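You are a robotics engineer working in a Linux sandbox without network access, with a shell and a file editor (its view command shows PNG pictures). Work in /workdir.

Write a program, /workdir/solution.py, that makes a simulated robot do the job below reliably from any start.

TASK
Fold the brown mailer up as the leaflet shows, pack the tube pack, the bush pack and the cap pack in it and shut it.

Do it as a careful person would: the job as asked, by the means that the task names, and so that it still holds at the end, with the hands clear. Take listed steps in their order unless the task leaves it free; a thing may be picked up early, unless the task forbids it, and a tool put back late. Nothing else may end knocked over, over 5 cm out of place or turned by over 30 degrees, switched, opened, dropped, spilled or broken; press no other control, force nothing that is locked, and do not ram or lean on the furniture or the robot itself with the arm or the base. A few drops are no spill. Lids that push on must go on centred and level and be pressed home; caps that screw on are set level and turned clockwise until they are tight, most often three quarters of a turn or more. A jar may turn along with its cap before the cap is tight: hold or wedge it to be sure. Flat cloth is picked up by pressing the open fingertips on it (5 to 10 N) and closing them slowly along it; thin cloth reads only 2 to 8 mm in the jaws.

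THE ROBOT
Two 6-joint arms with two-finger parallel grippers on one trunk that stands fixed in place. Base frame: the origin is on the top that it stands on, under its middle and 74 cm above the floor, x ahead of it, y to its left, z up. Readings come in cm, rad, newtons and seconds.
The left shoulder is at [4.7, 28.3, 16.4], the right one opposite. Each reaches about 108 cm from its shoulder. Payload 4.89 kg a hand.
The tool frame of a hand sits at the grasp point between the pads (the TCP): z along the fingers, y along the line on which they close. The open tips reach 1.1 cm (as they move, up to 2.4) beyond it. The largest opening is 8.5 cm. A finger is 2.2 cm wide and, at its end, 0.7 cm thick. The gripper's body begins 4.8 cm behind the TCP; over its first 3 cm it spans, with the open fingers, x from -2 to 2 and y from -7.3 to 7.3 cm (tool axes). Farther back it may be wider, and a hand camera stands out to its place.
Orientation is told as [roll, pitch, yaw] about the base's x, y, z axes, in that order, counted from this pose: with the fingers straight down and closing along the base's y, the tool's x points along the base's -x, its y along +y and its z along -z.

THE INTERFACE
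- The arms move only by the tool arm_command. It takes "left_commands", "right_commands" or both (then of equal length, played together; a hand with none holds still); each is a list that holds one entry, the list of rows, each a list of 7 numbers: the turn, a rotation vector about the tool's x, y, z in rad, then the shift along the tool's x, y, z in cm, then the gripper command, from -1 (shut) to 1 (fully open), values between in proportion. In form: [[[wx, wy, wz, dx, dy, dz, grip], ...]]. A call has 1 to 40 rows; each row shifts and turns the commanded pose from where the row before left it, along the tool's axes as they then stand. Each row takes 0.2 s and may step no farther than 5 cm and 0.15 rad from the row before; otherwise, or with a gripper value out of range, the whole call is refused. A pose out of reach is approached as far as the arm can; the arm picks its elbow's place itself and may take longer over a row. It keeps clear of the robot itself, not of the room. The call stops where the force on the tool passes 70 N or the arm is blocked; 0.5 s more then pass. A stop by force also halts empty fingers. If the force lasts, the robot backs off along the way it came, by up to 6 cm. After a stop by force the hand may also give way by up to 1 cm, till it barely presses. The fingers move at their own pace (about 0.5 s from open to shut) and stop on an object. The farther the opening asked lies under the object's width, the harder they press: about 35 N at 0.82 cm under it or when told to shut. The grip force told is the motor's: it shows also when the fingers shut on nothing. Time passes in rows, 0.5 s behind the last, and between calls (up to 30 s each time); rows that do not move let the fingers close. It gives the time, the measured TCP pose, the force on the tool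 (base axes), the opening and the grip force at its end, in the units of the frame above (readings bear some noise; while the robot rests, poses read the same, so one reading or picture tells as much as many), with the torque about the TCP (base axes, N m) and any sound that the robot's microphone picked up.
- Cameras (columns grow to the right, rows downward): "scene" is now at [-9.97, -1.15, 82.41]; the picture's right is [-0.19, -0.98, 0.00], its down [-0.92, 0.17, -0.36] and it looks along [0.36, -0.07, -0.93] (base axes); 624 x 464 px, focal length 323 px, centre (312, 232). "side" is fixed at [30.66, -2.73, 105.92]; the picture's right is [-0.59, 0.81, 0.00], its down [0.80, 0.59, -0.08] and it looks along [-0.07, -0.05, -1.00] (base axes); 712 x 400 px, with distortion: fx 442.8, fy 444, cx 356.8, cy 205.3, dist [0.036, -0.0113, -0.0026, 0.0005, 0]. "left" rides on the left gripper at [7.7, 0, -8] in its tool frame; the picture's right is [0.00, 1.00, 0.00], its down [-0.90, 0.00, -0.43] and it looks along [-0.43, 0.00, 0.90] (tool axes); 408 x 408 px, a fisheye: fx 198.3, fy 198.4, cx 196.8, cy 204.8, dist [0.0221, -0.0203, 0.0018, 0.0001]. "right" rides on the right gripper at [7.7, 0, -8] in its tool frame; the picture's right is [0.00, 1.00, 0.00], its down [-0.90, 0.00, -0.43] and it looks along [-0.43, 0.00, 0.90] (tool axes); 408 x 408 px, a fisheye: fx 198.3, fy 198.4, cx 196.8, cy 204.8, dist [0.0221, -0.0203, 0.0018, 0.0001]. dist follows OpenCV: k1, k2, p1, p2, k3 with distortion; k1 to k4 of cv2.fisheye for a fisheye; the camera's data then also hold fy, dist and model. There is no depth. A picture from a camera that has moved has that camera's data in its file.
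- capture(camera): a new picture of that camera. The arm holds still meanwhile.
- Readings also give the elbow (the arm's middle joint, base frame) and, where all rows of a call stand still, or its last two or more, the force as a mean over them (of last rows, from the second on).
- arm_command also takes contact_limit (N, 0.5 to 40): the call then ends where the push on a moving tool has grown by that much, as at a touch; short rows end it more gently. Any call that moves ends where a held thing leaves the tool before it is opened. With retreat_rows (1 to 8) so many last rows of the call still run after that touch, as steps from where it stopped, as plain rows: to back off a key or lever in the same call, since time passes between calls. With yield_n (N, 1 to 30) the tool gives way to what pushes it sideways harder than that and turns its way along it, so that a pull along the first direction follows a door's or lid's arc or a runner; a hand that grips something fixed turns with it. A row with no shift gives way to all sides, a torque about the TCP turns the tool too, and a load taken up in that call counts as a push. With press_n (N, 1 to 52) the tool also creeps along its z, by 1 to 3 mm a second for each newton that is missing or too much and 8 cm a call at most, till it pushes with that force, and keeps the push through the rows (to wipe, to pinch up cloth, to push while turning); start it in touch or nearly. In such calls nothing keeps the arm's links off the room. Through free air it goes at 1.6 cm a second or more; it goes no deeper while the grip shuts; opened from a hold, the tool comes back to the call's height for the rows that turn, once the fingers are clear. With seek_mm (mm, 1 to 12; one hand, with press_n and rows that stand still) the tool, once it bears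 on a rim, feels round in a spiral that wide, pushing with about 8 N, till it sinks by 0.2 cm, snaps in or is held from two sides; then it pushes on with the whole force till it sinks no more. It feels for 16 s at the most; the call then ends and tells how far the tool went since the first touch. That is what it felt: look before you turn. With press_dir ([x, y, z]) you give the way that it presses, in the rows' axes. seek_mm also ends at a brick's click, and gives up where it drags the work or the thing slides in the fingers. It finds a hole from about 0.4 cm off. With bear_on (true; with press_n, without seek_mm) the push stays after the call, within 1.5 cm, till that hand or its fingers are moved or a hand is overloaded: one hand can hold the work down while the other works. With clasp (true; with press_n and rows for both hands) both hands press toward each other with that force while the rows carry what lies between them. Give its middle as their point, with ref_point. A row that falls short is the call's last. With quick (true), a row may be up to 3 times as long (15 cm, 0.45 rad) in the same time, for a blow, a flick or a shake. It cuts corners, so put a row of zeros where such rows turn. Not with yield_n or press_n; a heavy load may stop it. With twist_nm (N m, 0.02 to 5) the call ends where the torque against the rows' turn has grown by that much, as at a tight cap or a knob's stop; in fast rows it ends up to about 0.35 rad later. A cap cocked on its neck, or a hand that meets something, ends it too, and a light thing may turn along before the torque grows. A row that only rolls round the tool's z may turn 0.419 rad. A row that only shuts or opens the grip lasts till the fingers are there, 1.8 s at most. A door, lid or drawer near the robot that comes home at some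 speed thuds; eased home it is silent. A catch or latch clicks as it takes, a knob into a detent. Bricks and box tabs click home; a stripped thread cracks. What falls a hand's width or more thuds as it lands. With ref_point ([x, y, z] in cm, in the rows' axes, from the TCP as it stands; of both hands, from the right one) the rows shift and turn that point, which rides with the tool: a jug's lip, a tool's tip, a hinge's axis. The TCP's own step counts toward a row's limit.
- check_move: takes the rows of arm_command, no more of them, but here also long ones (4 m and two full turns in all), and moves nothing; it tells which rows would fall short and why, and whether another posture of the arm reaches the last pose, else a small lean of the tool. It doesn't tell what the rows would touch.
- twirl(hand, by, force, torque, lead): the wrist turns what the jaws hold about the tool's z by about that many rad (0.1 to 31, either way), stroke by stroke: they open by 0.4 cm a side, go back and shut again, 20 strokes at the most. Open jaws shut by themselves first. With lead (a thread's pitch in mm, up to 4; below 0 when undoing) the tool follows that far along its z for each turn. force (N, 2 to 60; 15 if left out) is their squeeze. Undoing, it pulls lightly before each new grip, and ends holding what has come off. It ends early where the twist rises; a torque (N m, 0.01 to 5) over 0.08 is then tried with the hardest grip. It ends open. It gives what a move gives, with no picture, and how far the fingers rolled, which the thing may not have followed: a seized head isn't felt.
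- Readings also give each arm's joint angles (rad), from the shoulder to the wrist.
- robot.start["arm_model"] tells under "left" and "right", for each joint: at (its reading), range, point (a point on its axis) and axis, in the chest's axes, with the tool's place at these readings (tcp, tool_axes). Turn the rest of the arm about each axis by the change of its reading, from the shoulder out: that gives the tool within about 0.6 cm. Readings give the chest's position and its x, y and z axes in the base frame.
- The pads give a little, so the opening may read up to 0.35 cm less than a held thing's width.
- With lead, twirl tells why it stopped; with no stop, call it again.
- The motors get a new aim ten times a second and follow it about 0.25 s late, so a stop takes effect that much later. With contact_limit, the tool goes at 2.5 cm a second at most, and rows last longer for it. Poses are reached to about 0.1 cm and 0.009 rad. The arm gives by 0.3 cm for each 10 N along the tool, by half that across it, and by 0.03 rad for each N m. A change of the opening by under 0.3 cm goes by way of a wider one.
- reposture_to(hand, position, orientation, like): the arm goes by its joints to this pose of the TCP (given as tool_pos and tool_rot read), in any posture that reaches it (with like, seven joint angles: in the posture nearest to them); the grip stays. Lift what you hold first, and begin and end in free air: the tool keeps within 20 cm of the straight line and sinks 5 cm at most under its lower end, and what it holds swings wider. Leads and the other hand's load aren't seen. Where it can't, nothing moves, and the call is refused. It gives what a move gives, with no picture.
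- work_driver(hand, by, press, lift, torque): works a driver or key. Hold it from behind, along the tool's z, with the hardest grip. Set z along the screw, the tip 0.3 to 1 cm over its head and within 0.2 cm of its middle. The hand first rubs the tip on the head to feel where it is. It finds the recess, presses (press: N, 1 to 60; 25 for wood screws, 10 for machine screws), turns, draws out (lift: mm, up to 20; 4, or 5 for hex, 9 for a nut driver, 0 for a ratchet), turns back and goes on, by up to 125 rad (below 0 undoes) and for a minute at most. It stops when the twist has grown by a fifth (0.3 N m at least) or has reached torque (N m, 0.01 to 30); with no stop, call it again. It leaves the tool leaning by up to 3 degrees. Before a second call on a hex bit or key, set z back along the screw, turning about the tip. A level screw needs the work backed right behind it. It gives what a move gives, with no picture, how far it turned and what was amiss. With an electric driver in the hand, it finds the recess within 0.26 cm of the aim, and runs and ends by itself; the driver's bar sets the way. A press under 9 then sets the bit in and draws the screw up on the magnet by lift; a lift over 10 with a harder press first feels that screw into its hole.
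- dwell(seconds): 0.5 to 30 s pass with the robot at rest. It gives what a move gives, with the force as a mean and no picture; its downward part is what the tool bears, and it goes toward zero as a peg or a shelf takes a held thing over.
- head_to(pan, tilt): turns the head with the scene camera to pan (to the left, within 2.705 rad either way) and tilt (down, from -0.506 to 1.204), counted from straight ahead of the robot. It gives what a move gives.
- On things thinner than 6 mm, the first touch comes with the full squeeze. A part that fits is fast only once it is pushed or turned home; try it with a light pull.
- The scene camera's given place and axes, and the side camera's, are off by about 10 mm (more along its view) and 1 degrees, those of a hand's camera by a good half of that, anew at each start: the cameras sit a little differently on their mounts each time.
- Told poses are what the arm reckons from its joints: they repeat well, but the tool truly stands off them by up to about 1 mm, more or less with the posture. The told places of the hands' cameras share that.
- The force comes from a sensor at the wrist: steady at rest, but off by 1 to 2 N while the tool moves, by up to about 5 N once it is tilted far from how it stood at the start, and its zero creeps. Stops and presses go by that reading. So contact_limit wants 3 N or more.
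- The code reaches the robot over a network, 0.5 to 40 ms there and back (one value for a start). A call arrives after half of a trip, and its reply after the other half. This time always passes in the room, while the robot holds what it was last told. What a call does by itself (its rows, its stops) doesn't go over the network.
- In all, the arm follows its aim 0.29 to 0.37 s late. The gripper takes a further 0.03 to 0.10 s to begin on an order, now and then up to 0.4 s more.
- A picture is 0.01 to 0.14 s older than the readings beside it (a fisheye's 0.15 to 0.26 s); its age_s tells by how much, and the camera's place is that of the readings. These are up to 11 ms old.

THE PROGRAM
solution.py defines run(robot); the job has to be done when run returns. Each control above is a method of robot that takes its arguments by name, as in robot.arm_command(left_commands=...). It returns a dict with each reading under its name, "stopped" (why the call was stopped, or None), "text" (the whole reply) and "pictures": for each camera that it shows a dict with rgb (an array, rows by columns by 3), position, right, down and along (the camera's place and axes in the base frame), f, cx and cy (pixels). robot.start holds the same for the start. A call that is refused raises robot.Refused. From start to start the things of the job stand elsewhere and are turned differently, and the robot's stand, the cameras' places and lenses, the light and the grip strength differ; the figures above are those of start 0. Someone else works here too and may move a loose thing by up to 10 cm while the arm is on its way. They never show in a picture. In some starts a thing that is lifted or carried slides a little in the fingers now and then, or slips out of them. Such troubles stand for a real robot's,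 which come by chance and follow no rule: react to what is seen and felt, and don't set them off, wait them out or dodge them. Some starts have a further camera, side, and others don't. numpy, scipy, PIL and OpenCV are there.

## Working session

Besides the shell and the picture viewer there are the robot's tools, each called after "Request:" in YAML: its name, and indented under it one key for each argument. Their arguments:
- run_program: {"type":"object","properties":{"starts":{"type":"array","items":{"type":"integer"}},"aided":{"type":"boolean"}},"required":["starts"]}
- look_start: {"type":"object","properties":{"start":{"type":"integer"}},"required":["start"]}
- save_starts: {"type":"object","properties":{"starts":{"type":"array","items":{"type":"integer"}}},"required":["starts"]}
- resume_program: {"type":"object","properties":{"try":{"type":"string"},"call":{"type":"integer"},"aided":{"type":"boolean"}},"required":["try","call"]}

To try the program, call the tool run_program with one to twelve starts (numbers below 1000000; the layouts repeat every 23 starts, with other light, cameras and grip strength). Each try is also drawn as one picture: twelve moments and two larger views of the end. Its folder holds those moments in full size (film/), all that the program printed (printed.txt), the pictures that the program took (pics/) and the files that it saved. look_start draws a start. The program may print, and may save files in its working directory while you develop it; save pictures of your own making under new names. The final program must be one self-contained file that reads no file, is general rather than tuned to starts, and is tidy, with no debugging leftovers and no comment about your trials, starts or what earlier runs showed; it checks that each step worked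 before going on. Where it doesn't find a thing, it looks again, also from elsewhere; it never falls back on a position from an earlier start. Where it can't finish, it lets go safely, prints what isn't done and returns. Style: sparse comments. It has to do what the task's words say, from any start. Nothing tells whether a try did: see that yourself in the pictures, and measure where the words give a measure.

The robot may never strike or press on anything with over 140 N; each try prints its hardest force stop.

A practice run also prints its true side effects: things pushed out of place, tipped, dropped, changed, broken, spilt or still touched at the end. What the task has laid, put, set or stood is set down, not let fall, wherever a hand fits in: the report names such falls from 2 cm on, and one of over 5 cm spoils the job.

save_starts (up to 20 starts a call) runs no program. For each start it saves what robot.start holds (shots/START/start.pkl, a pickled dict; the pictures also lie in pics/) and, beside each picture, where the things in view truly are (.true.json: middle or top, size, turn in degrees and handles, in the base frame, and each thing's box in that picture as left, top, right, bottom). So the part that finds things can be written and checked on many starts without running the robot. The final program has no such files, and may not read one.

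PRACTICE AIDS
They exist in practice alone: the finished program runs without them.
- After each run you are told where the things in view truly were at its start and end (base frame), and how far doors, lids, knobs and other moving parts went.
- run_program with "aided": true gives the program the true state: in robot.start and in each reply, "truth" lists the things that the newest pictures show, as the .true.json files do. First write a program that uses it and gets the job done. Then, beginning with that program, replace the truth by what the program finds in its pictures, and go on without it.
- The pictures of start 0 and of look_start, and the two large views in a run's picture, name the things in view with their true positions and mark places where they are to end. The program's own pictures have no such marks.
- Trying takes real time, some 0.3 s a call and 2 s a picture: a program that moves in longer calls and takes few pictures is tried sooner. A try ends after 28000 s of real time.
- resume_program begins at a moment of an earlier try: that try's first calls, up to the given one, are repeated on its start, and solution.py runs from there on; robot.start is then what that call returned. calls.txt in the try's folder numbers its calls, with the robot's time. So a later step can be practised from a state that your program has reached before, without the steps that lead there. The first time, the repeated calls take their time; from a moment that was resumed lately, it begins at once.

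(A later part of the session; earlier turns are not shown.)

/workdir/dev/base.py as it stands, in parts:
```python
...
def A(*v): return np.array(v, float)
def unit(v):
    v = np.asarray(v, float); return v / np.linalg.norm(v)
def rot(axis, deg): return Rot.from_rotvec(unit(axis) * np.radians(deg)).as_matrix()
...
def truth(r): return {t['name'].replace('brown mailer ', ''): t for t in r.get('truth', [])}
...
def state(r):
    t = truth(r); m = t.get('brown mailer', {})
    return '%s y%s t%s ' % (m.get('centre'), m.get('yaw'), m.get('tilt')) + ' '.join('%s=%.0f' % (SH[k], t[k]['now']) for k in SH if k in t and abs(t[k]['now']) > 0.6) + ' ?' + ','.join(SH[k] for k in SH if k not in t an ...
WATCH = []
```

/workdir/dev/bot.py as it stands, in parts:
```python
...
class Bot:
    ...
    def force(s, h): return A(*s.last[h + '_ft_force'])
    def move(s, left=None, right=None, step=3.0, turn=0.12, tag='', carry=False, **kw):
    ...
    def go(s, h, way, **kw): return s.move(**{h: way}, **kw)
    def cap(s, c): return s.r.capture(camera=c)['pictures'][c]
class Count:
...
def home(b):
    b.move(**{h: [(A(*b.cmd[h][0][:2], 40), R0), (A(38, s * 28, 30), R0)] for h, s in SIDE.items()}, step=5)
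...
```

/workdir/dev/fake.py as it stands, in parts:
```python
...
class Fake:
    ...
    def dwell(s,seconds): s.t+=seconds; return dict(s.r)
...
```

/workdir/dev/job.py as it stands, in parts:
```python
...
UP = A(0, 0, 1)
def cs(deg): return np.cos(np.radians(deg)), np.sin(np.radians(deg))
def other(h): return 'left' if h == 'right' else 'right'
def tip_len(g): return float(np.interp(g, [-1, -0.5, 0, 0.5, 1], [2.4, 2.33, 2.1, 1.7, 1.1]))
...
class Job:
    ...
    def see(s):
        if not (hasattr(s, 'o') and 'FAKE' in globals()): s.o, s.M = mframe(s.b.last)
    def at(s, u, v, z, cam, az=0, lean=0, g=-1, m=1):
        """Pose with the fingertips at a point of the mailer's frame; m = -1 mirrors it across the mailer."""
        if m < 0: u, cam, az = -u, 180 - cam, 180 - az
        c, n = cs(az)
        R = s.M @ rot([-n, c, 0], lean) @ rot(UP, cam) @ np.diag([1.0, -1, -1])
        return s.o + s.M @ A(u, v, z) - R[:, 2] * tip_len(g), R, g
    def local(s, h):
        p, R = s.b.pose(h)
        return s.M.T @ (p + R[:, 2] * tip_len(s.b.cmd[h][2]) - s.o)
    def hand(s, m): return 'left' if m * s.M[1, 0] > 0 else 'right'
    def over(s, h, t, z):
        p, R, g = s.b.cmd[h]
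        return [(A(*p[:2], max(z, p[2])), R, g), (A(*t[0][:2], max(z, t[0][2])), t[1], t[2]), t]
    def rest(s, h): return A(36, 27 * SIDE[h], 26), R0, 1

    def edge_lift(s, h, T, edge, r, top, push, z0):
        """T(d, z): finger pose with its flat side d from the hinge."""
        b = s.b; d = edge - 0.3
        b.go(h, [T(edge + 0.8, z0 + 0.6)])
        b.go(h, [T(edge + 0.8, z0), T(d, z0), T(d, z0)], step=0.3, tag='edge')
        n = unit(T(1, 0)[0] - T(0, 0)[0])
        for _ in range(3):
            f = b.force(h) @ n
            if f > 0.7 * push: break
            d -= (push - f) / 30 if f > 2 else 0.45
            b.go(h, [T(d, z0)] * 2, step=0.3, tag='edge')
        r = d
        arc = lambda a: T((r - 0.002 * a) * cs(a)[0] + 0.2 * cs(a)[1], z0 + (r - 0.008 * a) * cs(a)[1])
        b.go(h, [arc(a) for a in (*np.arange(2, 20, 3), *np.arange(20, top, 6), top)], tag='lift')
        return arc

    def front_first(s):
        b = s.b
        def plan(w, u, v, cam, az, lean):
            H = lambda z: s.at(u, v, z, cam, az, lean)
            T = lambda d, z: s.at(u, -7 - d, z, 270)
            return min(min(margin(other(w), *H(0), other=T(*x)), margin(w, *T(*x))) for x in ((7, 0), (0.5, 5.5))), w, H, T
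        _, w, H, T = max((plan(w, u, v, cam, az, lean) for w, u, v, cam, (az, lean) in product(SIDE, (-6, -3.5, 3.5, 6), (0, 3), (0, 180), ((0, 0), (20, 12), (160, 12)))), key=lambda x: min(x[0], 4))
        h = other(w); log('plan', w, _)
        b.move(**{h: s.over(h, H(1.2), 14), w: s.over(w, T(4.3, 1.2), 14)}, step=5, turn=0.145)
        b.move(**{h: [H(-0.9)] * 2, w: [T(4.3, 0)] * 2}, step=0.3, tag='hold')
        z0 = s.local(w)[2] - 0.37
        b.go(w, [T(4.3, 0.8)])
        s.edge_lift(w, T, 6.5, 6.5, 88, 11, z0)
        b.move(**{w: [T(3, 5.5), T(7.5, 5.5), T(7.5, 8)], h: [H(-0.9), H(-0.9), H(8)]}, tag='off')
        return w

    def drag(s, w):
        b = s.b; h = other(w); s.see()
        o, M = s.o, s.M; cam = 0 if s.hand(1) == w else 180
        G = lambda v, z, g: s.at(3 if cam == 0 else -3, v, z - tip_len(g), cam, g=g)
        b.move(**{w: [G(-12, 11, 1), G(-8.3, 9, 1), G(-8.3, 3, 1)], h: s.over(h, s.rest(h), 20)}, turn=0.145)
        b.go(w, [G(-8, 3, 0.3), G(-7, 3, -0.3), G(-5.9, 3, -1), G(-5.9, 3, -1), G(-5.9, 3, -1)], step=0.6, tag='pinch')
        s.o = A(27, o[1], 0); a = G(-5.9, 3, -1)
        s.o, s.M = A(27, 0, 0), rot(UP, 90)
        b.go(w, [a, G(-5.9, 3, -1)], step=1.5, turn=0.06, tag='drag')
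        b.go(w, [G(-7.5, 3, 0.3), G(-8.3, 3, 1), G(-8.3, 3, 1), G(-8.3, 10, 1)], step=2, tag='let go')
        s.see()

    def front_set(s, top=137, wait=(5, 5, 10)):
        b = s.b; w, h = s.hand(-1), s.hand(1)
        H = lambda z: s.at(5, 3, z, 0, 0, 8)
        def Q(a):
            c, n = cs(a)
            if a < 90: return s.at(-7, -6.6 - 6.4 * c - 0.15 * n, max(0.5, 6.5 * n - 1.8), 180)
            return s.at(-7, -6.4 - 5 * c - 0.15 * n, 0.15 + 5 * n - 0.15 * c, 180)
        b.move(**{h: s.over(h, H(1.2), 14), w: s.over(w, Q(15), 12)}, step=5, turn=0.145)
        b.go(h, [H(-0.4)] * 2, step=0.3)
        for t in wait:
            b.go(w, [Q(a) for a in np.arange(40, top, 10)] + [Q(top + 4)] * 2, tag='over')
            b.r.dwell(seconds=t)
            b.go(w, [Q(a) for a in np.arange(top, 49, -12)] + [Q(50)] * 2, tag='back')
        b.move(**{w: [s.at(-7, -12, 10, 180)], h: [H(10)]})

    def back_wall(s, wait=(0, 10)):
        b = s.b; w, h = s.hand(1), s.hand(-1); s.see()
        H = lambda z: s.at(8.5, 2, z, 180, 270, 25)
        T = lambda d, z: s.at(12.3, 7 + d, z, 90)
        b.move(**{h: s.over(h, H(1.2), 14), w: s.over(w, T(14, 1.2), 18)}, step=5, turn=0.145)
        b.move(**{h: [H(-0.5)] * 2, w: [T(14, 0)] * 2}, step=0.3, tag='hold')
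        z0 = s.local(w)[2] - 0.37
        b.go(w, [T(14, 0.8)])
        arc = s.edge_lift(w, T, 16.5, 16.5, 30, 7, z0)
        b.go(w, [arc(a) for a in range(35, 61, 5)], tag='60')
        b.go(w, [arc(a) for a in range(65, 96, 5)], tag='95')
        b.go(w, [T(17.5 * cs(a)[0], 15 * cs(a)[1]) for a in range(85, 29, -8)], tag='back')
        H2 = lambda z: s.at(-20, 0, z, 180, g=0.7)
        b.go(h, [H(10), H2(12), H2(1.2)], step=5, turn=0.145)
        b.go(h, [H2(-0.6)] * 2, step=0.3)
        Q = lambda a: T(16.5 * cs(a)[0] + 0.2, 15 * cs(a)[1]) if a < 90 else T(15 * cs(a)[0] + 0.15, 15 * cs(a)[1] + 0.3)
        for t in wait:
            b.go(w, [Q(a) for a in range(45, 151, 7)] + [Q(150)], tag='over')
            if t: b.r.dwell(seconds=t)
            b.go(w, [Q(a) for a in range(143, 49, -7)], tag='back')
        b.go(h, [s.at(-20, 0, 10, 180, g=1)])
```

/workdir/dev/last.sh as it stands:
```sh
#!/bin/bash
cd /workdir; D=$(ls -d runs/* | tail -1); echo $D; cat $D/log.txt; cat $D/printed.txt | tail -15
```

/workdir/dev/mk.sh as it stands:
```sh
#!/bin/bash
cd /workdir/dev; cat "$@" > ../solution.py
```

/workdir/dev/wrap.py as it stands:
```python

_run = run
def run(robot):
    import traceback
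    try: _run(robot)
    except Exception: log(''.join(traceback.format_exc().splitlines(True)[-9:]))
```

Request:
run_program:
  starts: [10]
  aided: true

```text
start 10: the program ran to its end; ended at 131 s after 41 calls; force stops 0; side effects: none; picture: runs/026_start10/film.png
truly, at the start (base frame, cm): brown mailer middle [15.6, -1.0, 0.2], turned 70.0 degrees; tube pack middle [0.4, -27.2, 0.9], turned 123.0 degrees; brown mailer inside top [15.2, -0.9, 0.3], turned 70.0 degrees; bush pack middle [20.8, 31.3, 0.9], turned -6.0 degrees; cap pack middle [0.2, 29.1, 0.9], turned 9.0 degrees; brown mailer right front ear middle [28.4, 7.7, 0.2], turned to -0.0 degrees (shut 90.0, open 0.0); brown mailer front wall middle [24.2, -4.2, 0.2], turned to 0.0 degrees (shut 90.0, open 0.0); brown mailer right outer wall middle [20.3, 11.7, 0.2], turned to -0.0 degrees (shut 90.0, open 0.0); brown mailer right wall top middle [21.6, 15.1, 0.2], turned to 0.0 degrees (shut 90.0, open 0.0); brown mailer right inner wall middle [22.8, 18.4, 0.2], turned to 0.0 degrees (shut 90.0, open 0.0); brown mailer left front ear middle [19.7, -16.0, 0.2], turned to -0.0 degrees (shut 90.0, open 0.0); brown mailer right back ear middle [11.5, 14.0, 0.2], turned to 0.0 degrees (shut 90.0, open 0.0)
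truly, at the end (base frame, cm): brown mailer middle [25.9, 0.1, 0.2], turned 88.0 degrees; tube pack middle [0.4, -27.2, 0.9], turned 123.0 degrees; brown mailer inside top [25.5, 0.2, 0.3], turned 88.0 degrees; bush pack middle [20.8, 31.3, 0.9], turned -6.0 degrees; cap pack middle [0.2, 29.1, 0.9], turned 9.0 degrees; brown mailer left inner wall middle [25.2, -20.6, 0.2], turned to 0.6 degrees (shut 90.0, open 0.0); brown mailer left wall top middle [25.3, -17.0, 0.2], turned to -0.6 degrees (shut 90.0, open 0.0); brown mailer left outer wall middle [25.4, -13.4, 0.2], turned to 0.0 degrees (shut 90.0, open 0.0); brown mailer left front ear middle [32.3, -12.7, 3.1], turned to -1.2 degrees (shut 90.0, open 0.0); brown mailer right lid wing middle [8.2, 12.4, 0.2], turned to 0.1 degrees (shut 90.0, open 0.0); brown mailer left back ear middle [16.5, -12.1, 0.2], turned to 0.0 degrees (shut 90.0, open 0.0); brown mailer right back ear middle [17.4, 13.1, 0.2], turned to 0.0 degrees (shut 90.0, open 0.0); brown mailer lid middle [7.8, 0.8, 0.2], turned to 0.1 degrees (shut 90.0, open 0.0); brown mailer back wall middle [16.8, 0.5, 0.2], turned to 0.1 degrees (shut 90.0, open 0.0); brown mailer tuck flap middle [-0.8, 1.1, 0.2], turned to -0.6 degrees (shut 90.0, open 0.0); brown mailer right outer wall middle [26.4, 13.7, 0.2], turned to 0.1 degrees (shut 90.0, open 0.0)
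truly, parts that move: brown mailer right front ear turns from 90 (shut) to 0 (open) degrees: -0 at the start, -3.2 to -0 on the way, -1.2 at the end; brown mailer front wall turns from 90 (shut) to 0 (open) degrees: 0 at the start, 0 to 136.1 on the way, 74.3 at the end; brown mailer right outer wall turns from 90 (shut) to 0 (open) degrees: -0 at the start, -0 to 0.1 on the way, 0.1 at the end; brown mailer right wall top turns from 90 (shut) to 0 (open) degrees: 0 at the start, -0.1 to 0 on the way, -0.1 at the end; brown mailer right inner wall turns from 90 (shut) to 0 (open) degrees: 0 at the start, 0 to 0 on the way, -0 at the end; brown mailer left front ear turns from 90 (shut) to 0 (open) degrees: -0 at the start, -3.2 to -0 on the way, -1.2 at the end; brown mailer right back ear turns from 90 (shut) to 0 (open) degrees: 0 at the start, 0 to 0.1 on the way, 0 at the end; brown mailer left wall top turns from 90 (shut) to 0 (open) degrees: 0 at the start, -0.6 to 0 on the way, -0.6 at the end
```

```bash
cd /workdir/dev; ./last.sh | cut -c1-200
```

```text
runs/026_start10
#1  l e[-0.01 -0.05  0.  ] z30.00 op8.53 r e[-0.01  0.01 -0.08] z29.92 op8.53 FL 0.8 -0.1 0.5 FR 0.8 0.1 -0.3  [15.6, -1.0, 0.2] y70.0 t0  ?BW
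plan right 3.368234215077008
#2  l e[-0.02  0.02  0.09] z3.64 op0.00 r e[0.05 0.01 0.  ] z3.60 op0.00 FL 0.6 -0.5 0.6 FR 0.6 -0.4 0.1  [15.6, -1.0, 0.2] y70.0 t0  ?
#3 hold l e[-0.02  0.02  1.3 ] z2.75 op0.00 SHORT r0 r e[ 0.05 -0.    0.27] z2.67 op0.00 FL -6.0 6.0 39.9 FR -0.9 -2.2 8.5  [15.6, -1.0, 0.2] y70.0 t0  ?
#4  r e[ 0.05 -0.03 -0.01] z3.19 op0.00 FL -6.0 5.9 39.9 FR -0.2 -0.3 0.6  [15.6, -1.0, 0.2] y70.0 t0  ?
#5  r e[ 0.   -0.08 -0.  ] z2.90 op0.00 FL -6.0 6.1 40.1 FR 0.6 -0.3 -0.3  [15.6, -1.0, 0.2] y70.0 t0  ?
#6 edge r e[ 0.34 -0.13  0.09] z2.39 op0.00 FL -6.0 5.8 40.2 FR 9.7 -2.0 2.3  [15.6, -1.0, 0.2] y70.0 t0  ?
#7 lift r e[ 0.11 -0.05  0.04] z7.83 op0.00 FL -6.3 5.9 40.3 FR 3.8 -1.7 1.7  [15.6, -1.0, 0.2] y70.0 t0 FW=87 ?
#8 off l e[ 0.02  0.01 -0.03] z10.32 op0.00 r e[-0.01 -0.03 -0.03] z10.37 op0.00 FL 0.3 0.3 0.2 FR 0.7 -0.2 -0.1  [15.6, -1.0, 0.2] y70.0 t0 FW=42 ?
#9  l e[-0.07  0.09  0.02] z26.02 op8.53 r e[ 0.04 -0.03 -0.03] z2.97 op8.53 FL 0.6 -0.3 -0.1 FR 0.5 0.5 0.2  [15.6, -1.0, 0.2] y70.0 t0 FW=42 ?
#10 pinch r e[ 0.07 -0.01  0.17] z3.17 op0.44 FL 0.3 -0.1 0.1 FR -0.7 -0.4 7.6  [15.6, -1.0, 0.2] y70.0 t0 FW=87 ?
#11 drag r e[ 0.11 -0.05  0.11] z3.11 op0.41 FL 0.7 0.1 0.0 FR -0.3 -0.9 4.0  [27.1, 0.1, 0.2] y88.0 t0 FW=88 ?
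#12 let go r e[ 0.04 -0.06  0.01] z10.01 op8.53 FL 0.3 -0.3 -0.4 FR -0.1 0.1 0.5  [26.0, 0.1, 0.2] y89.0 t0 FW=49 ?
#13  l e[-0.06  0.03  0.06] z3.64 op0.00 r e[0.03 0.03 0.01] z2.91 op0.00 FL 0.5 -0.5 1.1 FR 0.7 -0.6 0.4  [25.9, 0.2, 0.2] y89.0 t0 FW=48 ?
#14  l e[-0.03  0.02  0.76] z2.74 op0.00 SHORT r0 FL -3.7 3.2 20.5 FR 1.1 -0.4 0.4  [25.9, 0.2, 0.2] y89.0 t0 FW=48 ?
#15 over r e[0.2  0.02 0.15] z5.96 op0.00 FL -4.1 2.5 20.3 FR 5.4 -0.3 2.6  [25.9, 0.1, 0.2] y88.0 t0 FW=136 lFE=-2 rFE=-2 ?
#17 back r e[ 0.06 -0.02  0.06] z5.64 op0.00 FL -4.1 2.5 20.6 FR 0.6 0.0 0.3  [25.9, 0.1, 0.2] y88.0 t0 FW=79 lFE=-1 rFE=-1 ?
#18 over r e[0.14 0.   0.14] z5.95 op0.00 FL -4.1 2.0 20.2 FR 4.0 0.5 4.5  [25.9, 0.1, 0.2] y88.0 t0 FW=136 lFE=-3 rFE=-3 ?
#20 back r e[ 0.07 -0.01  0.04] z5.62 op0.00 FL -3.7 1.7 20.3 FR 1.0 -0.1 0.2  [25.9, 0.1, 0.2] y88.0 t0 FW=81 lFE=-1 rFE=-1 ?
#21 over r e[0.16 0.   0.15] z5.96 op0.00 FL -3.6 1.7 20.2 FR 4.5 -0.8 2.5  [25.9, 0.1, 0.2] y88.0 t0 FW=136 lFE=-2 rFE=-2 ?
#23 back r e[ 0.06 -0.01  0.04] z5.62 op0.00 FL -3.7 1.7 20.5 FR 0.8 -0.3 0.2  [25.9, 0.1, 0.2] y88.0 t0 FW=81 lFE=-1 rFE=-1 ?
#24  l e[-0.03  0.09  0.09] z12.47 op0.00 r e[ 0.07 -0.04  0.07] z12.47 op0.00 FL 0.4 -0.3 -0.3 FR 0.5 0.1 0.1  [25.9, 0.1, 0.2] y88.0 t0 FW=81 lFE=-1 rFE=-1 ?
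#25  l e[-0.05  0.07  0.02] z3.62 op0.00 r e[ 0.02 -0.03  0.04] z3.42 op0.00 FL -0.1 -0.5 0.4 FR -0.3 -0.1 0.2  [25.9, 0.1, 0.2] y88.0 t0 FW=78 rFE=-1 ?
#26 hold l e[-0.04  0.04  0.25] z2.65 op0.00 r e[ 0.04 -0.01  0.81] z2.49 op0.00 SHORT r0 FL -0.7 2.3 7.1 FR -5.4 -5.6 22.8  [25.9, 0.1, 0.2] y88.0 t0 FW=74 rFE=-1 ?
#27  l e[-0.04  0.03  0.04] z3.24 op0.00 FL 0.0 -0.3 -0.2 FR -5.3 -5.6 23.1  [25.9, 0.1, 0.2] y88.0 t0 FW=74 rFE=-1 ?
#28  l e[-0.06 -0.01  0.06] z2.94 op0.00 FL 0.7 -0.3 0.0 FR -5.0 -5.4 23.1  [25.9, 0.1, 0.2] y88.0 t0 FW=74 rFE=-1 ?
#29 edge l e[-0.13  0.07  0.09] z2.37 op0.00 FL -5.6 1.6 5.5 FR -4.9 -4.8 23.3  [25.9, 0.1, 0.2] y88.0 t0 FW=74 rFE=-1 ?
#30 lift l e[-0.01  0.03  0.04] z10.30 op0.00 FL 0.6 -0.6 -0.2 FR -3.8 -5.2 23.8  [25.9, 0.1, 0.2] y88.0 t0 FW=74 rFE=-1 ?
#31 60 l e[-0.04  0.04  0.01] z15.90 op0.00 FL -0.2 -0.4 0.0 FR -3.8 -5.1 23.6  [25.9, 0.1, 0.2] y88.0 t0 FW=74 lFE=-1 rFE=-1 ?
#32 95 l e[-0.04  0.02  0.06] z17.72 op0.00 FL 0.4 0.3 -0.2 FR -3.8 -4.8 22.7  [25.9, 0.1, 0.2] y88.0 t0 FW=74 lFE=-1 rFE=-1 ?
#33 back l e[-0.01  0.07  0.02] z11.45 op0.00 FL 0.6 0.3 0.5 FR -3.6 -5.0 23.0  [25.9, 0.1, 0.2] y88.0 t0 FW=74 rFE=-1 ?
#34  r e[ 0.08 -0.    0.07] z2.73 op7.24 FL 0.7 -0.2 0.5 FR 0.7 -0.4 0.6  [25.9, 0.1, 0.2] y88.0 t0 lFE=-1 ?FW
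#35  r e[0.16 0.01 0.84] z1.70 op7.48 SHORT r0 FL 0.9 0.0 0.4 FR -4.3 -4.6 28.3  [25.9, 0.1, 0.2] y88.0 t0 lFE=-1 ?FW
#36 over l e[-0.03  0.03  0.01] z10.21 op0.00 FL 0.4 -0.3 0.1 FR -2.8 -5.1 29.0  [25.9, 0.1, 0.2] y88.0 t0 FW=74 lFE=-1 rFE=-1 ?BW
#37 back l e[0.01 0.03 0.07] z14.29 op0.00 FL 0.7 -0.3 0.1 FR -2.7 -5.0 29.3  [25.9, 0.1, 0.2] y88.0 t0 lFE=-1 ?FW
#38 over l e[-0.04  0.01  0.02] z10.22 op0.00 FL 0.4 -0.1 0.1 FR -2.3 -4.4 28.7  [25.9, 0.1, 0.2] y88.0 t0 FW=74 lFE=-1 rFE=-1 ?BW
#40 back l e[0.01 0.   0.06] z14.28 op0.00 FL 0.5 0.4 0.1 FR -2.9 -4.8 29.2  [25.9, 0.1, 0.2] y88.0 t0 lFE=-1 ?FW
#41  r e[-0.   -0.05 -0.03] z11.07 op8.53 FL 0.7 -0.2 0.3 FR 0.2 -0.3 -0.3  [25.9, 0.1, 0.2] y88.0 t0 lFE=-1 ?FW
```

```bash
cd /workdir/dev; python3 - <<'EOF'
s=open('job.py').read()
a=s.index("    def edge_lift"); e=s.index("    def front_first")
s=s[:a]+'''    def edge(s, hinge, out, r, slant=0, m=1):
        """Poses of a finger's flat side on the edge of a panel, by the panel's angle and the push in cm."""
        def E(a, push, z=0.0):
            c, n = cs(a); face = out + slant * c
            u, v = A(*hinge) + A(*cs(out)) * r * c + A(*cs(face)) * (1.1 - push + 0.2 * n)
            return s.at(u, v, z + (r - 0.008 * a) * n, face, m=m)
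        return E

    def edge_lift(s, h, E, force, top):
        b = s.b
        b.go(h, [E(0, 2.2, 1)]); b.go(h, [E(0, 2.2, 0.05)] * 2, step=0.3, tag='top')
        z = s.local(h)[2] - 0.3; push = force / 30
        b.go(h, [E(0, 2.2, 0.7), E(0, -0.8, 0.7)])
        b.go(h, [E(0, -0.8, z), E(0, push, z), E(0, push, z)], step=0.3, tag='edge')
        n = unit(E(0, 0)[0] - E(0, 1)[0])
        for _ in range(3):
            f = b.force(h) @ n
            if f > 0.7 * force: break
            push += (force - f) / 30 if f > 2 else 0.45
            b.go(h, [E(0, push, z)] * 2, step=0.3, tag='edge')
        arc = lambda a: E(a, push + 0.002 * a, z)
        b.go(h, [arc(a) for a in (*np.arange(1.5, 16, 2), *np.arange(18, top, 5), top)], tag='lift')
        return arc

'''+s[e:]
a=s.index("    def back_wall")
s=s[:a]+'''    def back_wall(s, wait=(5,)):
        b = s.b; w, h = s.hand(1), s.hand(-1); s.see()
        H = lambda z: s.at(6, 2, z, 270, 270, 15)
        E = s.edge((12, 5.9), 90, 16.35, -19)
        b.move(**{h: s.over(h, H(1.2), 14), w: s.over(w, E(0, 2.2, 1.2), 18)}, step=5, turn=0.145)
        b.go(h, [H(-0.7)] * 2, step=0.3, tag='hold')
        arc = s.edge_lift(w, E, 9, 30)
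        if not 'FAKE' in globals(): assert truth(b.last)['back wall']['now'] > 10
        b.go(w, [arc(a) for a in range(35, 61, 5)], tag='60')
        b.go(w, [arc(a) for a in range(65, 96, 5)], tag='95')
        T = lambda d, z: s.at(12.3, 7 + d, z, 90)
        b.go(w, [T(17.5 * cs(a)[0], 15 * cs(a)[1]) for a in range(85, 29, -8)], tag='back')
        H2 = lambda z: s.at(-20, 0, z, 270, g=0.7)
        b.go(h, [H(12), H2(12), H2(1.2)], step=5, turn=0.145)
        b.go(h, [H2(-0.6)] * 2, step=0.3)
        Q = lambda a: T(16.5 * cs(a)[0] + 0.2, 15 * cs(a)[1]) if a < 90 else T(15 * cs(a)[0] + 0.15, 15 * cs(a)[1] + 0.3)
        for t in wait:
            b.go(w, [Q(a) for a in range(45, 151, 7)] + [Q(150)], tag='over')
            if t: b.r.dwell(seconds=t)
            b.go(w, [Q(a) for a in range(143, 49, -7)], tag='back')
        b.go(h, [s.at(-20, 0, 10, 270, g=1)])
'''
s=s.replace("T = lambda d, z: s.at(u, -7 - d, z, 270)","T = s.edge((u, -5.9), 270, 6.5)").replace("((7, 0), (0.5, 5.5))","((0, -1), (88, 0))")
a=s.index("        b.move(**{h: s.over(h, H(1.2), 14), w: s.over(w, T(4.3"); e=s.index("        return w\n")
s=s[:a]+'''        b.move(**{h: s.over(h, H(1.2), 14), w: s.over(w, T(0, 2.2, 1.2), 14)}, step=5, turn=0.145)
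        b.go(h, [H(-0.9)] * 2, step=0.3, tag='hold')
        s.edge_lift(w, T, 11, 88)
        b.move(**{w: [T(88, -3), T(88, -7.5), T(88, -7.5, 2)], h: [H(-0.9), H(-0.9), H(8)]}, tag='off')
'''+s[e:]
open('job.py','w').write(s)
s=open('base.py').read()
s=s.replace("abs(t[k]['now']) > 0.6","abs(t[k]['now']) > 1.4")
open('base.py','w').write(s)
EOF
cat > e1.py <<'EOF'
def run(robot):
    j = Job(Count(robot)); WATCH[:] = ['FW','BW']
    if 'FAKE' in globals():
        home(j.b); w = j.front_first(); j.drag(w); j.front_set()
    j.back_wall()
EOF
./mk.sh base.py kin.py bot.py job.py e1.py wrap.py;python3 fake.py 10
```

```text
plan right 3.3191863667806816
start 10 time 123
```

Request:
resume_program:
  try: "026_start10"
  call: 24
  aided: true

```text
start 10: the program ran to its end; ended at 95 s after 7 calls; force stops 0; side effects: mailer is still touched; picture: runs/027_start10/film.png
truly, at the start (base frame, cm): brown mailer middle [15.6, -1.0, 0.2], turned 70.0 degrees; tube pack middle [0.4, -27.2, 0.9], turned 123.0 degrees; brown mailer inside top [15.2, -0.9, 0.3], turned 70.0 degrees; bush pack middle [20.8, 31.3, 0.9], turned -6.0 degrees; cap pack middle [0.2, 29.1, 0.9], turned 9.0 degrees; brown mailer right front ear middle [28.4, 7.7, 0.2], turned to -0.0 degrees (shut 90.0, open 0.0); brown mailer front wall middle [24.2, -4.2, 0.2], turned to 0.0 degrees (shut 90.0, open 0.0); brown mailer right outer wall middle [20.3, 11.7, 0.2], turned to -0.0 degrees (shut 90.0, open 0.0); brown mailer right wall top middle [21.6, 15.1, 0.2], turned to 0.0 degrees (shut 90.0, open 0.0); brown mailer right inner wall middle [22.8, 18.4, 0.2], turned to 0.0 degrees (shut 90.0, open 0.0); brown mailer left front ear middle [19.7, -16.0, 0.2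], turned to -0.0 degrees (shut 90.0, open 0.0); brown mailer right back ear middle [11.5, 14.0, 0.2], turned to 0.0 degrees (shut 90.0, open 0.0)
truly, at the end (base frame, cm): brown mailer middle [26.0, 0.1, 0.2], turned 88.0 degrees; tube pack middle [0.4, -27.2, 0.9], turned 123.0 degrees; brown mailer inside top [25.6, 0.2, 0.3], turned 88.0 degrees; bush pack middle [20.8, 31.3, 0.9], turned -6.0 degrees; cap pack middle [0.2, 29.1, 0.9], turned 9.0 degrees; brown mailer right outer wall middle [26.5, 13.7, 0.2], turned to 0.1 degrees (shut 90.0, open 0.0); brown mailer front wall middle [32.4, -0.1, 3.3], turned to 80.6 degrees (shut 90.0, open 0.0); brown mailer back wall middle [16.8, 0.5, 0.2], turned to 0.0 degrees (shut 90.0, open 0.0); brown mailer right front ear middle [32.9, 12.5, 3.2], turned to -1.2 degrees (shut 90.0, open 0.0); brown mailer right back ear middle [17.4, 13.1, 0.2], turned to 0.1 degrees (shut 90.0, open 0.0); brown mailer right lid wing middle [8.2, 12.4, 0.2], turned to 1.1 degrees (shut 90.0, open 0.0); brown mailer right wall top middle [26.6, 17.3, 0.2], turned to -0.0 degrees (shut 90.0, open 0.0); brown mailer right inner wall middle [26.8, 20.8, 0.2], turned to -0.0 degrees (shut 90.0, open 0.0); brown mailer lid middle [7.9, 0.8, 0.2], turned to 0.1 degrees (shut 90.0, open 0.0); brown mailer tuck flap middle [-0.8, 1.1, 0.2], turned to -0.4 degrees (shut 90.0, open 0.0); brown mailer left outer wall middle [25.5, -13.5, 0.2], turned to 0.1 degrees (shut 90.0, open 0.0)
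truly, parts that move: brown mailer right front ear turns from 90 (shut) to 0 (open) degrees: -0 at the start, -3.2 to -0 on the way, -1.2 at the end; brown mailer front wall turns from 90 (shut) to 0 (open) degrees: 0 at the start, 0 to 136.1 on the way, 80.6 at the end; brown mailer right outer wall turns from 90 (shut) to 0 (open) degrees: -0 at the start, -0 to 0.1 on the way, 0.1 at the end; brown mailer right wall top turns from 90 (shut) to 0 (open) degrees: 0 at the start, -0.1 to 0 on the way, -0 at the end; brown mailer right inner wall turns from 90 (shut) to 0 (open) degrees: 0 at the start, 0 to 0 on the way, -0 at the end; brown mailer left front ear turns from 90 (shut) to 0 (open) degrees: -0 at the start, -3.2 to -0 on the way, -1.3 at the end; brown mailer right back ear turns from 90 (shut) to 0 (open) degrees: 0 at the start, 0 to 0.1 on the way, 0.1 at the end; brown mailer left wall top turns from 90 (shut) to 0 (open) degrees: 0 at the start, -0.1 to 0 on the way, -0 at the end
```

```bash
cd /workdir/dev; ./last.sh | cut -c1-200
```

```text
runs/027_start10
#1  l e[0.02 0.05 0.04] z3.64 op0.00 r e[-0.04 -0.07 -0.1 ] z3.42 op0.00 FL 0.4 -0.6 0.3 FR -0.2 -0.4 0.3  [25.9, 0.1, 0.2] y88.0 t0 FW=81 ?
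#2 hold r e[-0.01 -0.04  1.18] z2.80 op0.00 SHORT r0 FL 0.1 0.1 0.7 FR -7.0 -7.8 34.3  [25.9, 0.1, 0.2] y88.0 t0 FW=81 ?
#3  l e[0.04 0.05 0.  ] z3.40 op0.00 FL 0.3 -0.2 0.1 FR -6.5 -7.7 34.3  [25.9, 0.1, 0.2] y88.0 t0 FW=81 ?
#4 top l e[0.04 0.01 0.22] z2.67 op0.00 FL -0.3 2.2 7.5 FR -6.5 -7.3 34.0  [25.9, 0.1, 0.2] y88.0 t0 FW=81 ?
#5  l e[0.01 0.06 0.02] z3.12 op0.00 FL 0.3 -0.2 0.0 FR -6.9 -7.0 34.3  [25.9, 0.1, 0.2] y88.0 t0 FW=81 ?
#6 edge l e[-0.19  0.11  0.02] z2.39 op0.00 FL -9.5 1.8 2.0 FR -4.8 -6.6 34.2  [25.9, 0.1, 0.2] y88.0 t0 FW=81 ?
#7 lift l e[0.07 0.   0.  ] z10.43 op0.00 FL 0.1 -0.1 -0.6 FR -3.6 -6.8 33.5  [26.0, 0.1, 0.2] y88.0 t0 FW=81 ?
    try: _run(robot)
         ~~~~^^^^^^^
  File "solution.py", line 300, in run
    j.back_wall()
    ~~~~~~~~~~~^^
  File "solution.py", line 282, in back_wall
    if not 'FAKE' in globals(): assert truth(b.last)['back wall']['now'] > 10
                                       ^^^^^^^^^^^^^^^^^^^^^^^^^^^^^^^^^^^^^^
AssertionError
```

```bash
cd /workdir/dev; cat > e1.py <<'EOF'
def run(robot):
    j = Job(Count(robot)); WATCH[:] = ['BW','LID','TK','rW']; s=j; b=j.b
    E = s.edge((12, 5.9), 90, 16.35, -19)
    b.cmd['left']=E(0,0.3,-0.03)
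    b.go('right',[b.cmd['right']])
    for a in (1.5,3,5,7,9,12,15):
        b.go('left',[E(a,0.3,-0.03)],step=0.5,tag='a%s'%a)
        if a in (7,15): b.cap('side'); b.cap('scene')
EOF
./mk.sh base.py kin.py bot.py job.py e1.py wrap.py; tail -4 ../runs/027_start10/calls.txt | cut -c1-150
```

```text
28 88.9 s arm_command
29 89.9 s arm_command
30 92.2 s arm_command
31 95.2 s arm_command
```

Request:
resume_program:
  try: "027_start10"
  call: 30
  aided: true

```text
start 10: the program ran to its end; ended at 100 s after 12 calls; force stops 0; side effects: mailer is still touched; picture: runs/028_start10/film.png
truly, at the start (base frame, cm): brown mailer middle [15.6, -1.0, 0.2], turned 70.0 degrees; tube pack middle [0.4, -27.2, 0.9], turned 123.0 degrees; brown mailer inside top [15.2, -0.9, 0.3], turned 70.0 degrees; bush pack middle [20.8, 31.3, 0.9], turned -6.0 degrees; cap pack middle [0.2, 29.1, 0.9], turned 9.0 degrees; brown mailer right front ear middle [28.4, 7.7, 0.2], turned to -0.0 degrees (shut 90.0, open 0.0); brown mailer front wall middle [24.2, -4.2, 0.2], turned to 0.0 degrees (shut 90.0, open 0.0); brown mailer right outer wall middle [20.3, 11.7, 0.2], turned to -0.0 degrees (shut 90.0, open 0.0); brown mailer right wall top middle [21.6, 15.1, 0.2], turned to 0.0 degrees (shut 90.0, open 0.0); brown mailer right inner wall middle [22.8, 18.4, 0.2], turned to 0.0 degrees (shut 90.0, open 0.0); brown mailer left front ear middle [19.7, -16.0, 0.2], turned to -0.0 degrees (shut 90.0, open 0.0); brown mailer right back ear middle [11.5, 14.0, 0.2], turned to 0.0 degrees (shut 90.0, open 0.0)
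truly, at the end (base frame, cm): brown mailer middle [26.0, 0.1, 0.2], turned 88.0 degrees; tube pack middle [0.4, -27.2, 0.9], turned 123.0 degrees; brown mailer inside top [25.6, 0.2, 0.3], turned 88.0 degrees; bush pack middle [20.8, 31.3, 0.9], turned -6.0 degrees; cap pack middle [0.2, 29.1, 0.9], turned 9.0 degrees; brown mailer right lid wing middle [8.3, 12.4, 0.2], turned to 0.6 degrees (shut 90.0, open 0.0); brown mailer right outer wall middle [26.5, 13.7, 0.2], turned to 0.1 degrees (shut 90.0, open 0.0); brown mailer front wall middle [32.4, -0.1, 3.3], turned to 80.6 degrees (shut 90.0, open 0.0); brown mailer back wall middle [16.8, 0.5, 0.2], turned to 0.1 degrees (shut 90.0, open 0.0); brown mailer right front ear middle [32.9, 12.5, 3.2], turned to -1.2 degrees (shut 90.0, open 0.0); brown mailer right back ear middle [17.5, 13.1, 0.2], turned to 0.1 degrees (shut 90.0, open 0.0); brown mailer right wall top middle [26.6, 17.3, 0.2], turned to -0.0 degrees (shut 90.0, open 0.0); brown mailer tuck flap middle [-0.8, 1.2, 0.2], turned to -0.8 degrees (shut 90.0, open 0.0); brown mailer lid middle [7.9, 0.8, 0.2], turned to 0.4 degrees (shut 90.0, open 0.0); brown mailer right inner wall middle [26.8, 20.8, 0.2], turned to -0.0 degrees (shut 90.0, open 0.0); brown mailer left outer wall middle [25.5, -13.4, 0.2], turned to 0.1 degrees (shut 90.0, open 0.0)
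truly, parts that move: brown mailer right front ear turns from 90 (shut) to 0 (open) degrees: -0 at the start, -1.3 to -0 on the way, -1.2 at the end; brown mailer front wall turns from 90 (shut) to 0 (open) degrees: 0 at the start, 0 to 80.7 on the way, 80.6 at the end; brown mailer right outer wall turns from 90 (shut) to 0 (open) degrees: -0 at the start, -0 to 0.1 on the way, 0.1 at the end; brown mailer right wall top turns from 90 (shut) to 0 (open) degrees: 0 at the start, 0 to 0 on the way, -0 at the end; brown mailer right inner wall turns from 90 (shut) to 0 (open) degrees: 0 at the start, 0 to 0 on the way, -0 at the end; brown mailer left front ear turns from 90 (shut) to 0 (open) degrees: -0 at the start, -1.3 to -0 on the way, -1.3 at the end; brown mailer right back ear turns from 90 (shut) to 0 (open) degrees: 0 at the start, 0 to 0.1 on the way, 0.1 at the end; brown mailer back wall turns from 90 (shut) to 0 (open) degrees: 0 at the start, 0 to 5 on the way, 0.1 at the end
```

```bash
cd /workdir/dev; ./last.sh | cut -c1-200; cd ..; python3 -c "
import cv2,glob
D=sorted(glob.glob('runs/*'))[-1]
f=sorted(glob.glob(D+'/pics/*side.png')); print(f)
ims=[cv2.resize(cv2.imread(x)[20:260,280:540],None,fx=2.5,fy=2.5,interpolation=cv2.INTER_CUBIC) for x in f[-2:]]
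cv2.imwrite('pics/m.png',cv2.hconcat(ims))"
```

```text
runs/028_start10
#1  r e[-0.14 -0.2   1.04] z2.79 op0.00 SHORT r0 FL -9.3 2.0 2.0 FR -4.7 -6.4 34.0  [26.0, 0.1, 0.2] y88.0 t0 FW=81 ?
#2 a1.5 l e[-0.18  0.1  -0.08] z2.72 op0.00 FL -6.0 3.5 -0.2 FR -4.5 -6.4 34.0  [26.0, 0.1, 0.2] y88.0 t0 FW=81 ?
#3 a3 l e[-0.18  0.1  -0.03] z3.19 op0.00 FL -5.9 3.3 -0.6 FR -4.4 -6.7 33.5  [26.0, 0.1, 0.2] y88.0 t0 FW=81 BW=2 ?
#4 a5 l e[-0.17  0.13 -0.09] z3.70 op0.00 FL -5.6 3.2 -0.8 FR -4.2 -6.7 33.3  [26.0, 0.1, 0.2] y88.0 t0 FW=81 BW=3 LID=2 rW=2 ?
#5 a7 l e[-0.12  0.13 -0.1 ] z4.26 op0.00 FL -5.3 2.8 -1.0 FR -4.1 -6.7 33.2  [26.0, 0.1, 0.2] y88.0 t0 FW=81 BW=4 LID=3 rW=3 ?
#8 a9 l e[-0.14  0.07 -0.1 ] z4.82 op0.00 FL -5.5 1.5 -2.0 FR -3.9 -6.8 33.3  [26.0, 0.1, 0.2] y88.0 t0 FW=81 BW=5 LID=3 TK=-3 rW=9 ?
#9 a12 l e[ 0.07 -0.   -0.01] z5.74 op0.00 FL 0.1 -0.1 -0.3 FR -3.4 -6.8 33.2  [26.0, 0.1, 0.2] y88.0 t0 FW=81 ?
#10 a15 l e[ 0.04  0.06 -0.  ] z6.57 op0.00 FL 0.3 -0.4 0.3 FR -3.5 -6.9 33.1  [26.0, 0.1, 0.2] y88.0 t0 FW=81 ?
['runs/028_start10/pics/054_side.png', 'runs/028_start10/pics/059_side.png']
```

View /workdir/pics/m.png

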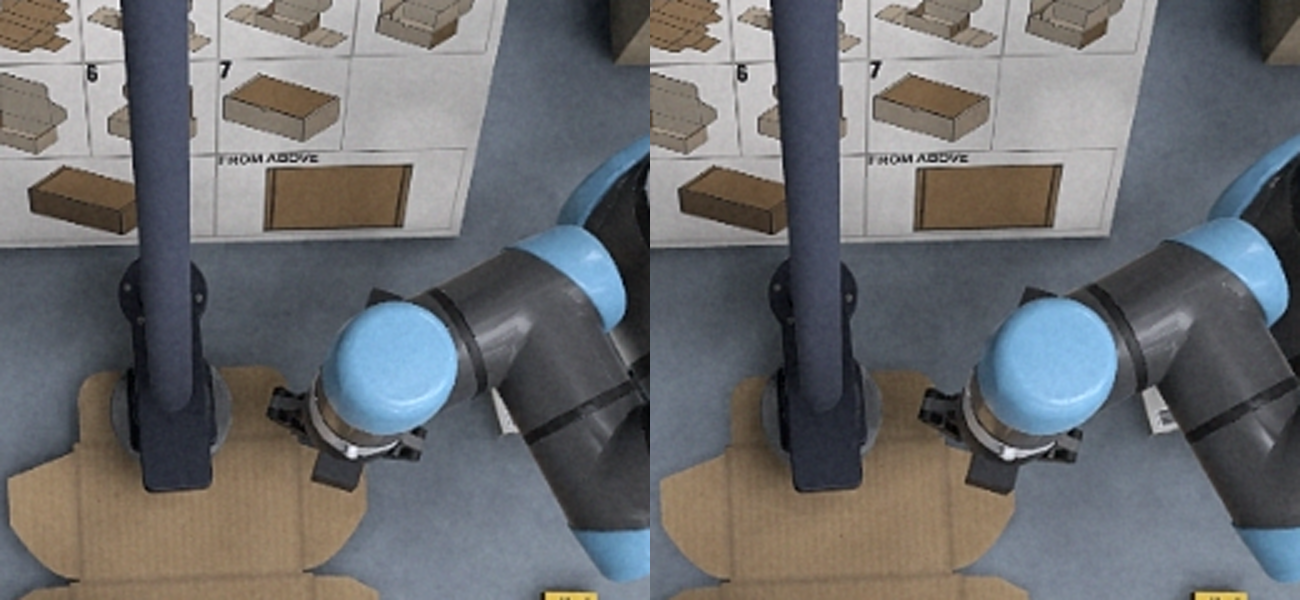

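```bash
cd /workdir/dev; python3 - <<'EOF'
s=open('job.py').read()
a=s.index("    def drag"); e=s.index("    def front_set")
s=s[:a]+'''    def drag(s, w, top=140):
        b = s.b; h = other(w); s.see()
        m = -1 if s.hand(-1) == w else 1
        G = lambda v, z, g: s.at(5, v, z - tip_len(g), 0, g=g, m=m)
        b.move(**{w: [G(-12, 11, 1), G(-8.3, 9, 1), G(-8.3, 3.2, 1)], h: s.over(h, s.rest(h), 20)}, turn=0.145)
        b.go(w, [G(-8, 3.2, 0.3), G(-7, 3.3, -0.3), G(-5.9, 3.5, -1), G(-5.9, 3.5, -1), G(-5.9, 3.6, -1)], step=0.6, tag='pinch')
        s.o = A(32, s.o[1], 0); a = G(-5.9, 3.6, -1)
        s.o, s.M = A(36.5, 0, 0), rot(UP, 90)
        H = lambda z, v=11.3: s.at(-5, v, z, 90, 130, 12, m=m)
        b.go(w, [a, G(-5.9, 3.6, -1)], step=1.5, turn=0.06, tag='drag')
        b.go(h, s.over(h, H(1.2), 14), step=5, turn=0.145)
        b.go(h, [H(-0.4)] * 2, step=0.3, tag='hold')
        def F(a):
            lean = np.interp(a, [70, 140], [0, 30]); c, n = cs(a)
            return s.at(5, 5.9 - 11.8 * c + 1.05 * cs(lean)[1], 0.15 + 11.8 * n + 1.05 * cs(lean)[0], 0, 90, lean, m=m)
        b.go(w, [F(a) for a in range(0, 51, 5)], tag='50')
        b.go(w, [F(a) for a in range(55, 101, 5)], tag='100')
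        b.go(h, [H(4, 12.5), s.at(-14, 14, 22, 90, m=m), s.at(-26, 4, 24, 90, m=m)], tag='leave')
        b.go(w, [F(a) for a in range(105, top + 1, 5)], tag='top')
        b.r.dwell(seconds=5)
        b.go(w, [F(a) for a in range(top, 79, -5)], tag='80')
        b.go(w, [F(a) for a in range(75, -1, -5)], tag='0')
        s.o = A(28, 0, 0)
        b.go(w, [G(-5.9, 3.6, -1)], step=1.5, tag='drag')
        b.go(w, [G(-7.5, 3.4, 0.3), G(-8.3, 3.2, 1), G(-8.3, 3.2, 1), G(-8.3, 10, 1)], step=2, tag='let go')
        s.see()

'''+s[e:]
open('job.py','w').write(s)
EOF
cat > e1.py <<'EOF'
def run(robot):
    j = Job(Count(robot)); WATCH[:] = ['FW','BW']
    w='right'
    if 'FAKE' in globals():
        home(j.b); w = j.front_first()
    j.drag(w)
EOF
./mk.sh base.py kin.py bot.py job.py e1.py wrap.py;python3 fake.py 10,5
```

```text
plan right 3.3191863667806816
start 10 time 68
plan left 3.3191863667806807
start 5 time 69
```

Request:
resume_program:
  try: "026_start10"
  call: 8
  aided: true

```text
start 10: the program ran to its end; ended at 66 s after 14 calls; force stops 0; side effects: none; picture: runs/029_start10/film.png
truly, at the start (base frame, cm): brown mailer middle [15.6, -1.0, 0.2], turned 70.0 degrees; tube pack middle [0.4, -27.2, 0.9], turned 123.0 degrees; brown mailer inside top [15.2, -0.9, 0.3], turned 70.0 degrees; bush pack middle [20.8, 31.3, 0.9], turned -6.0 degrees; cap pack middle [0.2, 29.1, 0.9], turned 9.0 degrees; brown mailer right front ear middle [28.4, 7.7, 0.2], turned to -0.0 degrees (shut 90.0, open 0.0); brown mailer front wall middle [24.2, -4.2, 0.2], turned to 0.0 degrees (shut 90.0, open 0.0); brown mailer right outer wall middle [20.3, 11.7, 0.2], turned to -0.0 degrees (shut 90.0, open 0.0); brown mailer right wall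 top middle [21.6, 15.1, 0.2], turned to 0.0 degrees (shut 90.0, open 0.0); brown mailer right inner wall middle [22.8, 18.4, 0.2], turned to 0.0 degrees (shut 90.0, open 0.0); brown mailer left front ear middle [19.7, -16.0, 0.2], turned to -0.0 degrees (shut 90.0, open 0.0); brown mailer right back ear middle [11.5, 14.0, 0.2], turned to 0.0 degrees (shut 90.0, open 0.0)
truly, at the end (base frame, cm): brown mailer middle [26.7, 0.1, 0.2], turned 90.0 degrees; tube pack middle [0.4, -27.2, 0.9], turned 123.0 degrees; brown mailer inside top [26.3, 0.1, 0.3], turned 90.0 degrees; bush pack middle [20.8, 31.3, 0.9], turned -6.0 degrees; cap pack middle [0.2, 29.1, 0.9], turned 9.0 degrees; brown mailer front wall middle [34.8, 0.0, 2.5], turned to 46.8 degrees (shut 90.0, open 0.0); brown mailer left front ear middle [34.6, -12.6, 2.4], turned to -0.0 degrees (shut 90.0, open 0.0); brown mailer left outer wall middle [26.6, -13.5, 0.2], turned to 0.0 degrees (shut 90.0, open 0.0); brown mailer left wall top middle [26.6, -17.1, 0.2], turned to -0.0 degrees (shut 90.0, open 0.0); brown mailer right front ear middle [34.8, 12.7, 2.4], turned to 0.0 degrees (shut 90.0, open 0.0); brown mailer back wall middle [18.2, 0.1, 2.2], turned to 38.0 degrees (shut 90.0, open 0.0); brown mailer left inner wall middle [26.5, -20.6, 0.2], turned to 0.0 degrees (shut 90.0, open 0.0); brown mailer left back ear middle [18.2, -12.5, 2.1], turned to 0.1 degrees (shut 90.0, open 0.0); brown mailer right outer wall middle [26.8, 13.7, 0.2], turned to -0.0 degrees (shut 90.0, open 0.0); brown mailer lid middle [11.1, 0.2, 7.7], turned to -0.2 degrees (shut 90.0, open 0.0); brown mailer right wall top middle [26.8, 17.3, 0.2], turned to 0.0 degrees (shut 90.0, open 0.0)
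truly, parts that move: brown mailer right front ear turns from 90 (shut) to 0 (open) degrees: -0 at the start, -0 to -0 on the way, 0 at the end; brown mailer front wall turns from 90 (shut) to 0 (open) degrees: 0 at the start, 0 to 89.7 on the way, 46.8 at the end; brown mailer right outer wall turns from 90 (shut) to 0 (open) degrees: -0 at the start, -0.1 to 0.1 on the way, -0 at the end; brown mailer right wall top turns from 90 (shut) to 0 (open) degrees: 0 at the start, 0 to 0 on the way, 0 at the end; brown mailer right inner wall turns from 90 (shut) to 0 (open) degrees: 0 at the start, 0 to 0 on the way, -0 at the end; brown mailer left front ear turns from 90 (shut) to 0 (open) degrees: -0 at the start, -0 to -0 on the way, -0 at the end; brown mailer right back ear turns from 90 (shut) to 0 (open) degrees: 0 at the start, 0 to 0.2 on the way, 0.2 at the end; brown mailer left wall top turns from 90 (shut) to 0 (open) degrees: 0 at the start, 0 to 0 on the way, -0 at the end
```

```bash
cd /workdir/dev; ./last.sh | cut -c1-200
```

```text
runs/029_start10
#1  l e[-0.13  0.16  0.14] z26.14 op8.53 r e[ 0.05 -0.04  0.07] z3.27 op8.53 FL 0.5 -0.5 -0.1 FR 0.5 0.6 0.3  [15.6, -1.0, 0.2] y70.0 t0 FW=42 ?
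#2 pinch r e[0.06 0.03 0.25] z3.85 op0.31 FL 0.1 -0.1 0.1 FR -1.7 0.5 6.8  [15.5, -1.0, 0.2] y70.0 t0 FW=89 ?
#3 drag r e[ 0.07 -0.04  0.09] z3.69 op0.31 FL 0.4 -0.2 -0.2 FR -0.3 -0.6 2.5  [36.5, 0.0, 0.1] y90.0 t1 FW=90 ?
#4  l e[0.03 0.12 0.09] z3.64 op0.00 FL 0.1 0.3 0.9 FR 0.0 -0.2 2.9  [36.5, 0.0, 0.2] y90.0 t1 FW=90 ?
#5 hold l e[0.07 0.12 0.79] z2.74 op0.00 SHORT r0 FL -2.5 4.2 20.6 FR 0.0 0.0 2.5  [36.5, 0.0, 0.1] y90.0 t0 FW=90 ?
#6 50 r e[ 0.36 -0.08  0.3 ] z12.94 op0.31 FL -3.7 4.1 20.9 FR 7.7 -3.6 3.1  [34.6, -0.1, 5.0] y90.0 t47 FW=45 BW=42 LID=5 ?
#7 100 r e[ 0.25 -0.    0.36] z15.49 op0.31 FL -5.3 4.4 20.3 FR 7.2 -1.0 4.3  [29.7, 0.0, 6.1] y90.0 t98 FW=6 BW=97 ?
#8 leave l e[-0.05  0.16  0.03] z26.43 op0.00 FL -0.2 0.0 0.0 FR 1.9 0.2 0.2  [26.3, 0.0, 6.2] y90.0 t67 FW=36 BW=64 LID=2 ?
#9 top r e[ 0.16 -0.    0.24] z10.96 op0.31 FL 0.1 -0.4 0.7 FR 3.9 0.6 4.7  [17.3, 0.0, 4.0] y90.0 t40 FW=79 BW=40 ?
#11 80 r e[ 0.08 -0.04  0.07] z15.28 op0.27 FL -0.4 -0.3 0.0 FR 0.5 0.3 0.1  [29.4, 0.0, 6.7] y90.0 t56 FW=38 BW=51 ?
#12 0 r e[ 0.06 -0.03  0.19] z3.79 op0.31 FL 0.3 -0.2 0.0 FR 1.1 -0.4 3.2  [36.5, 0.0, 0.1] y90.0 t0 FW=89 BW=38 ?
#13 drag r e[0.09 0.   0.25] z3.85 op0.27 FL 0.4 -0.3 0.2 FR 2.7 0.3 4.1  [28.0, 0.0, 0.2] y90.0 t0 FW=89 BW=38 ?
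#14 let go r e[0.08 0.01 0.12] z10.12 op8.53 FL 0.1 -0.4 0.1 FR 1.0 0.0 -0.4  [26.7, 0.1, 0.2] y90.0 t0 FW=47 BW=38 ?
```

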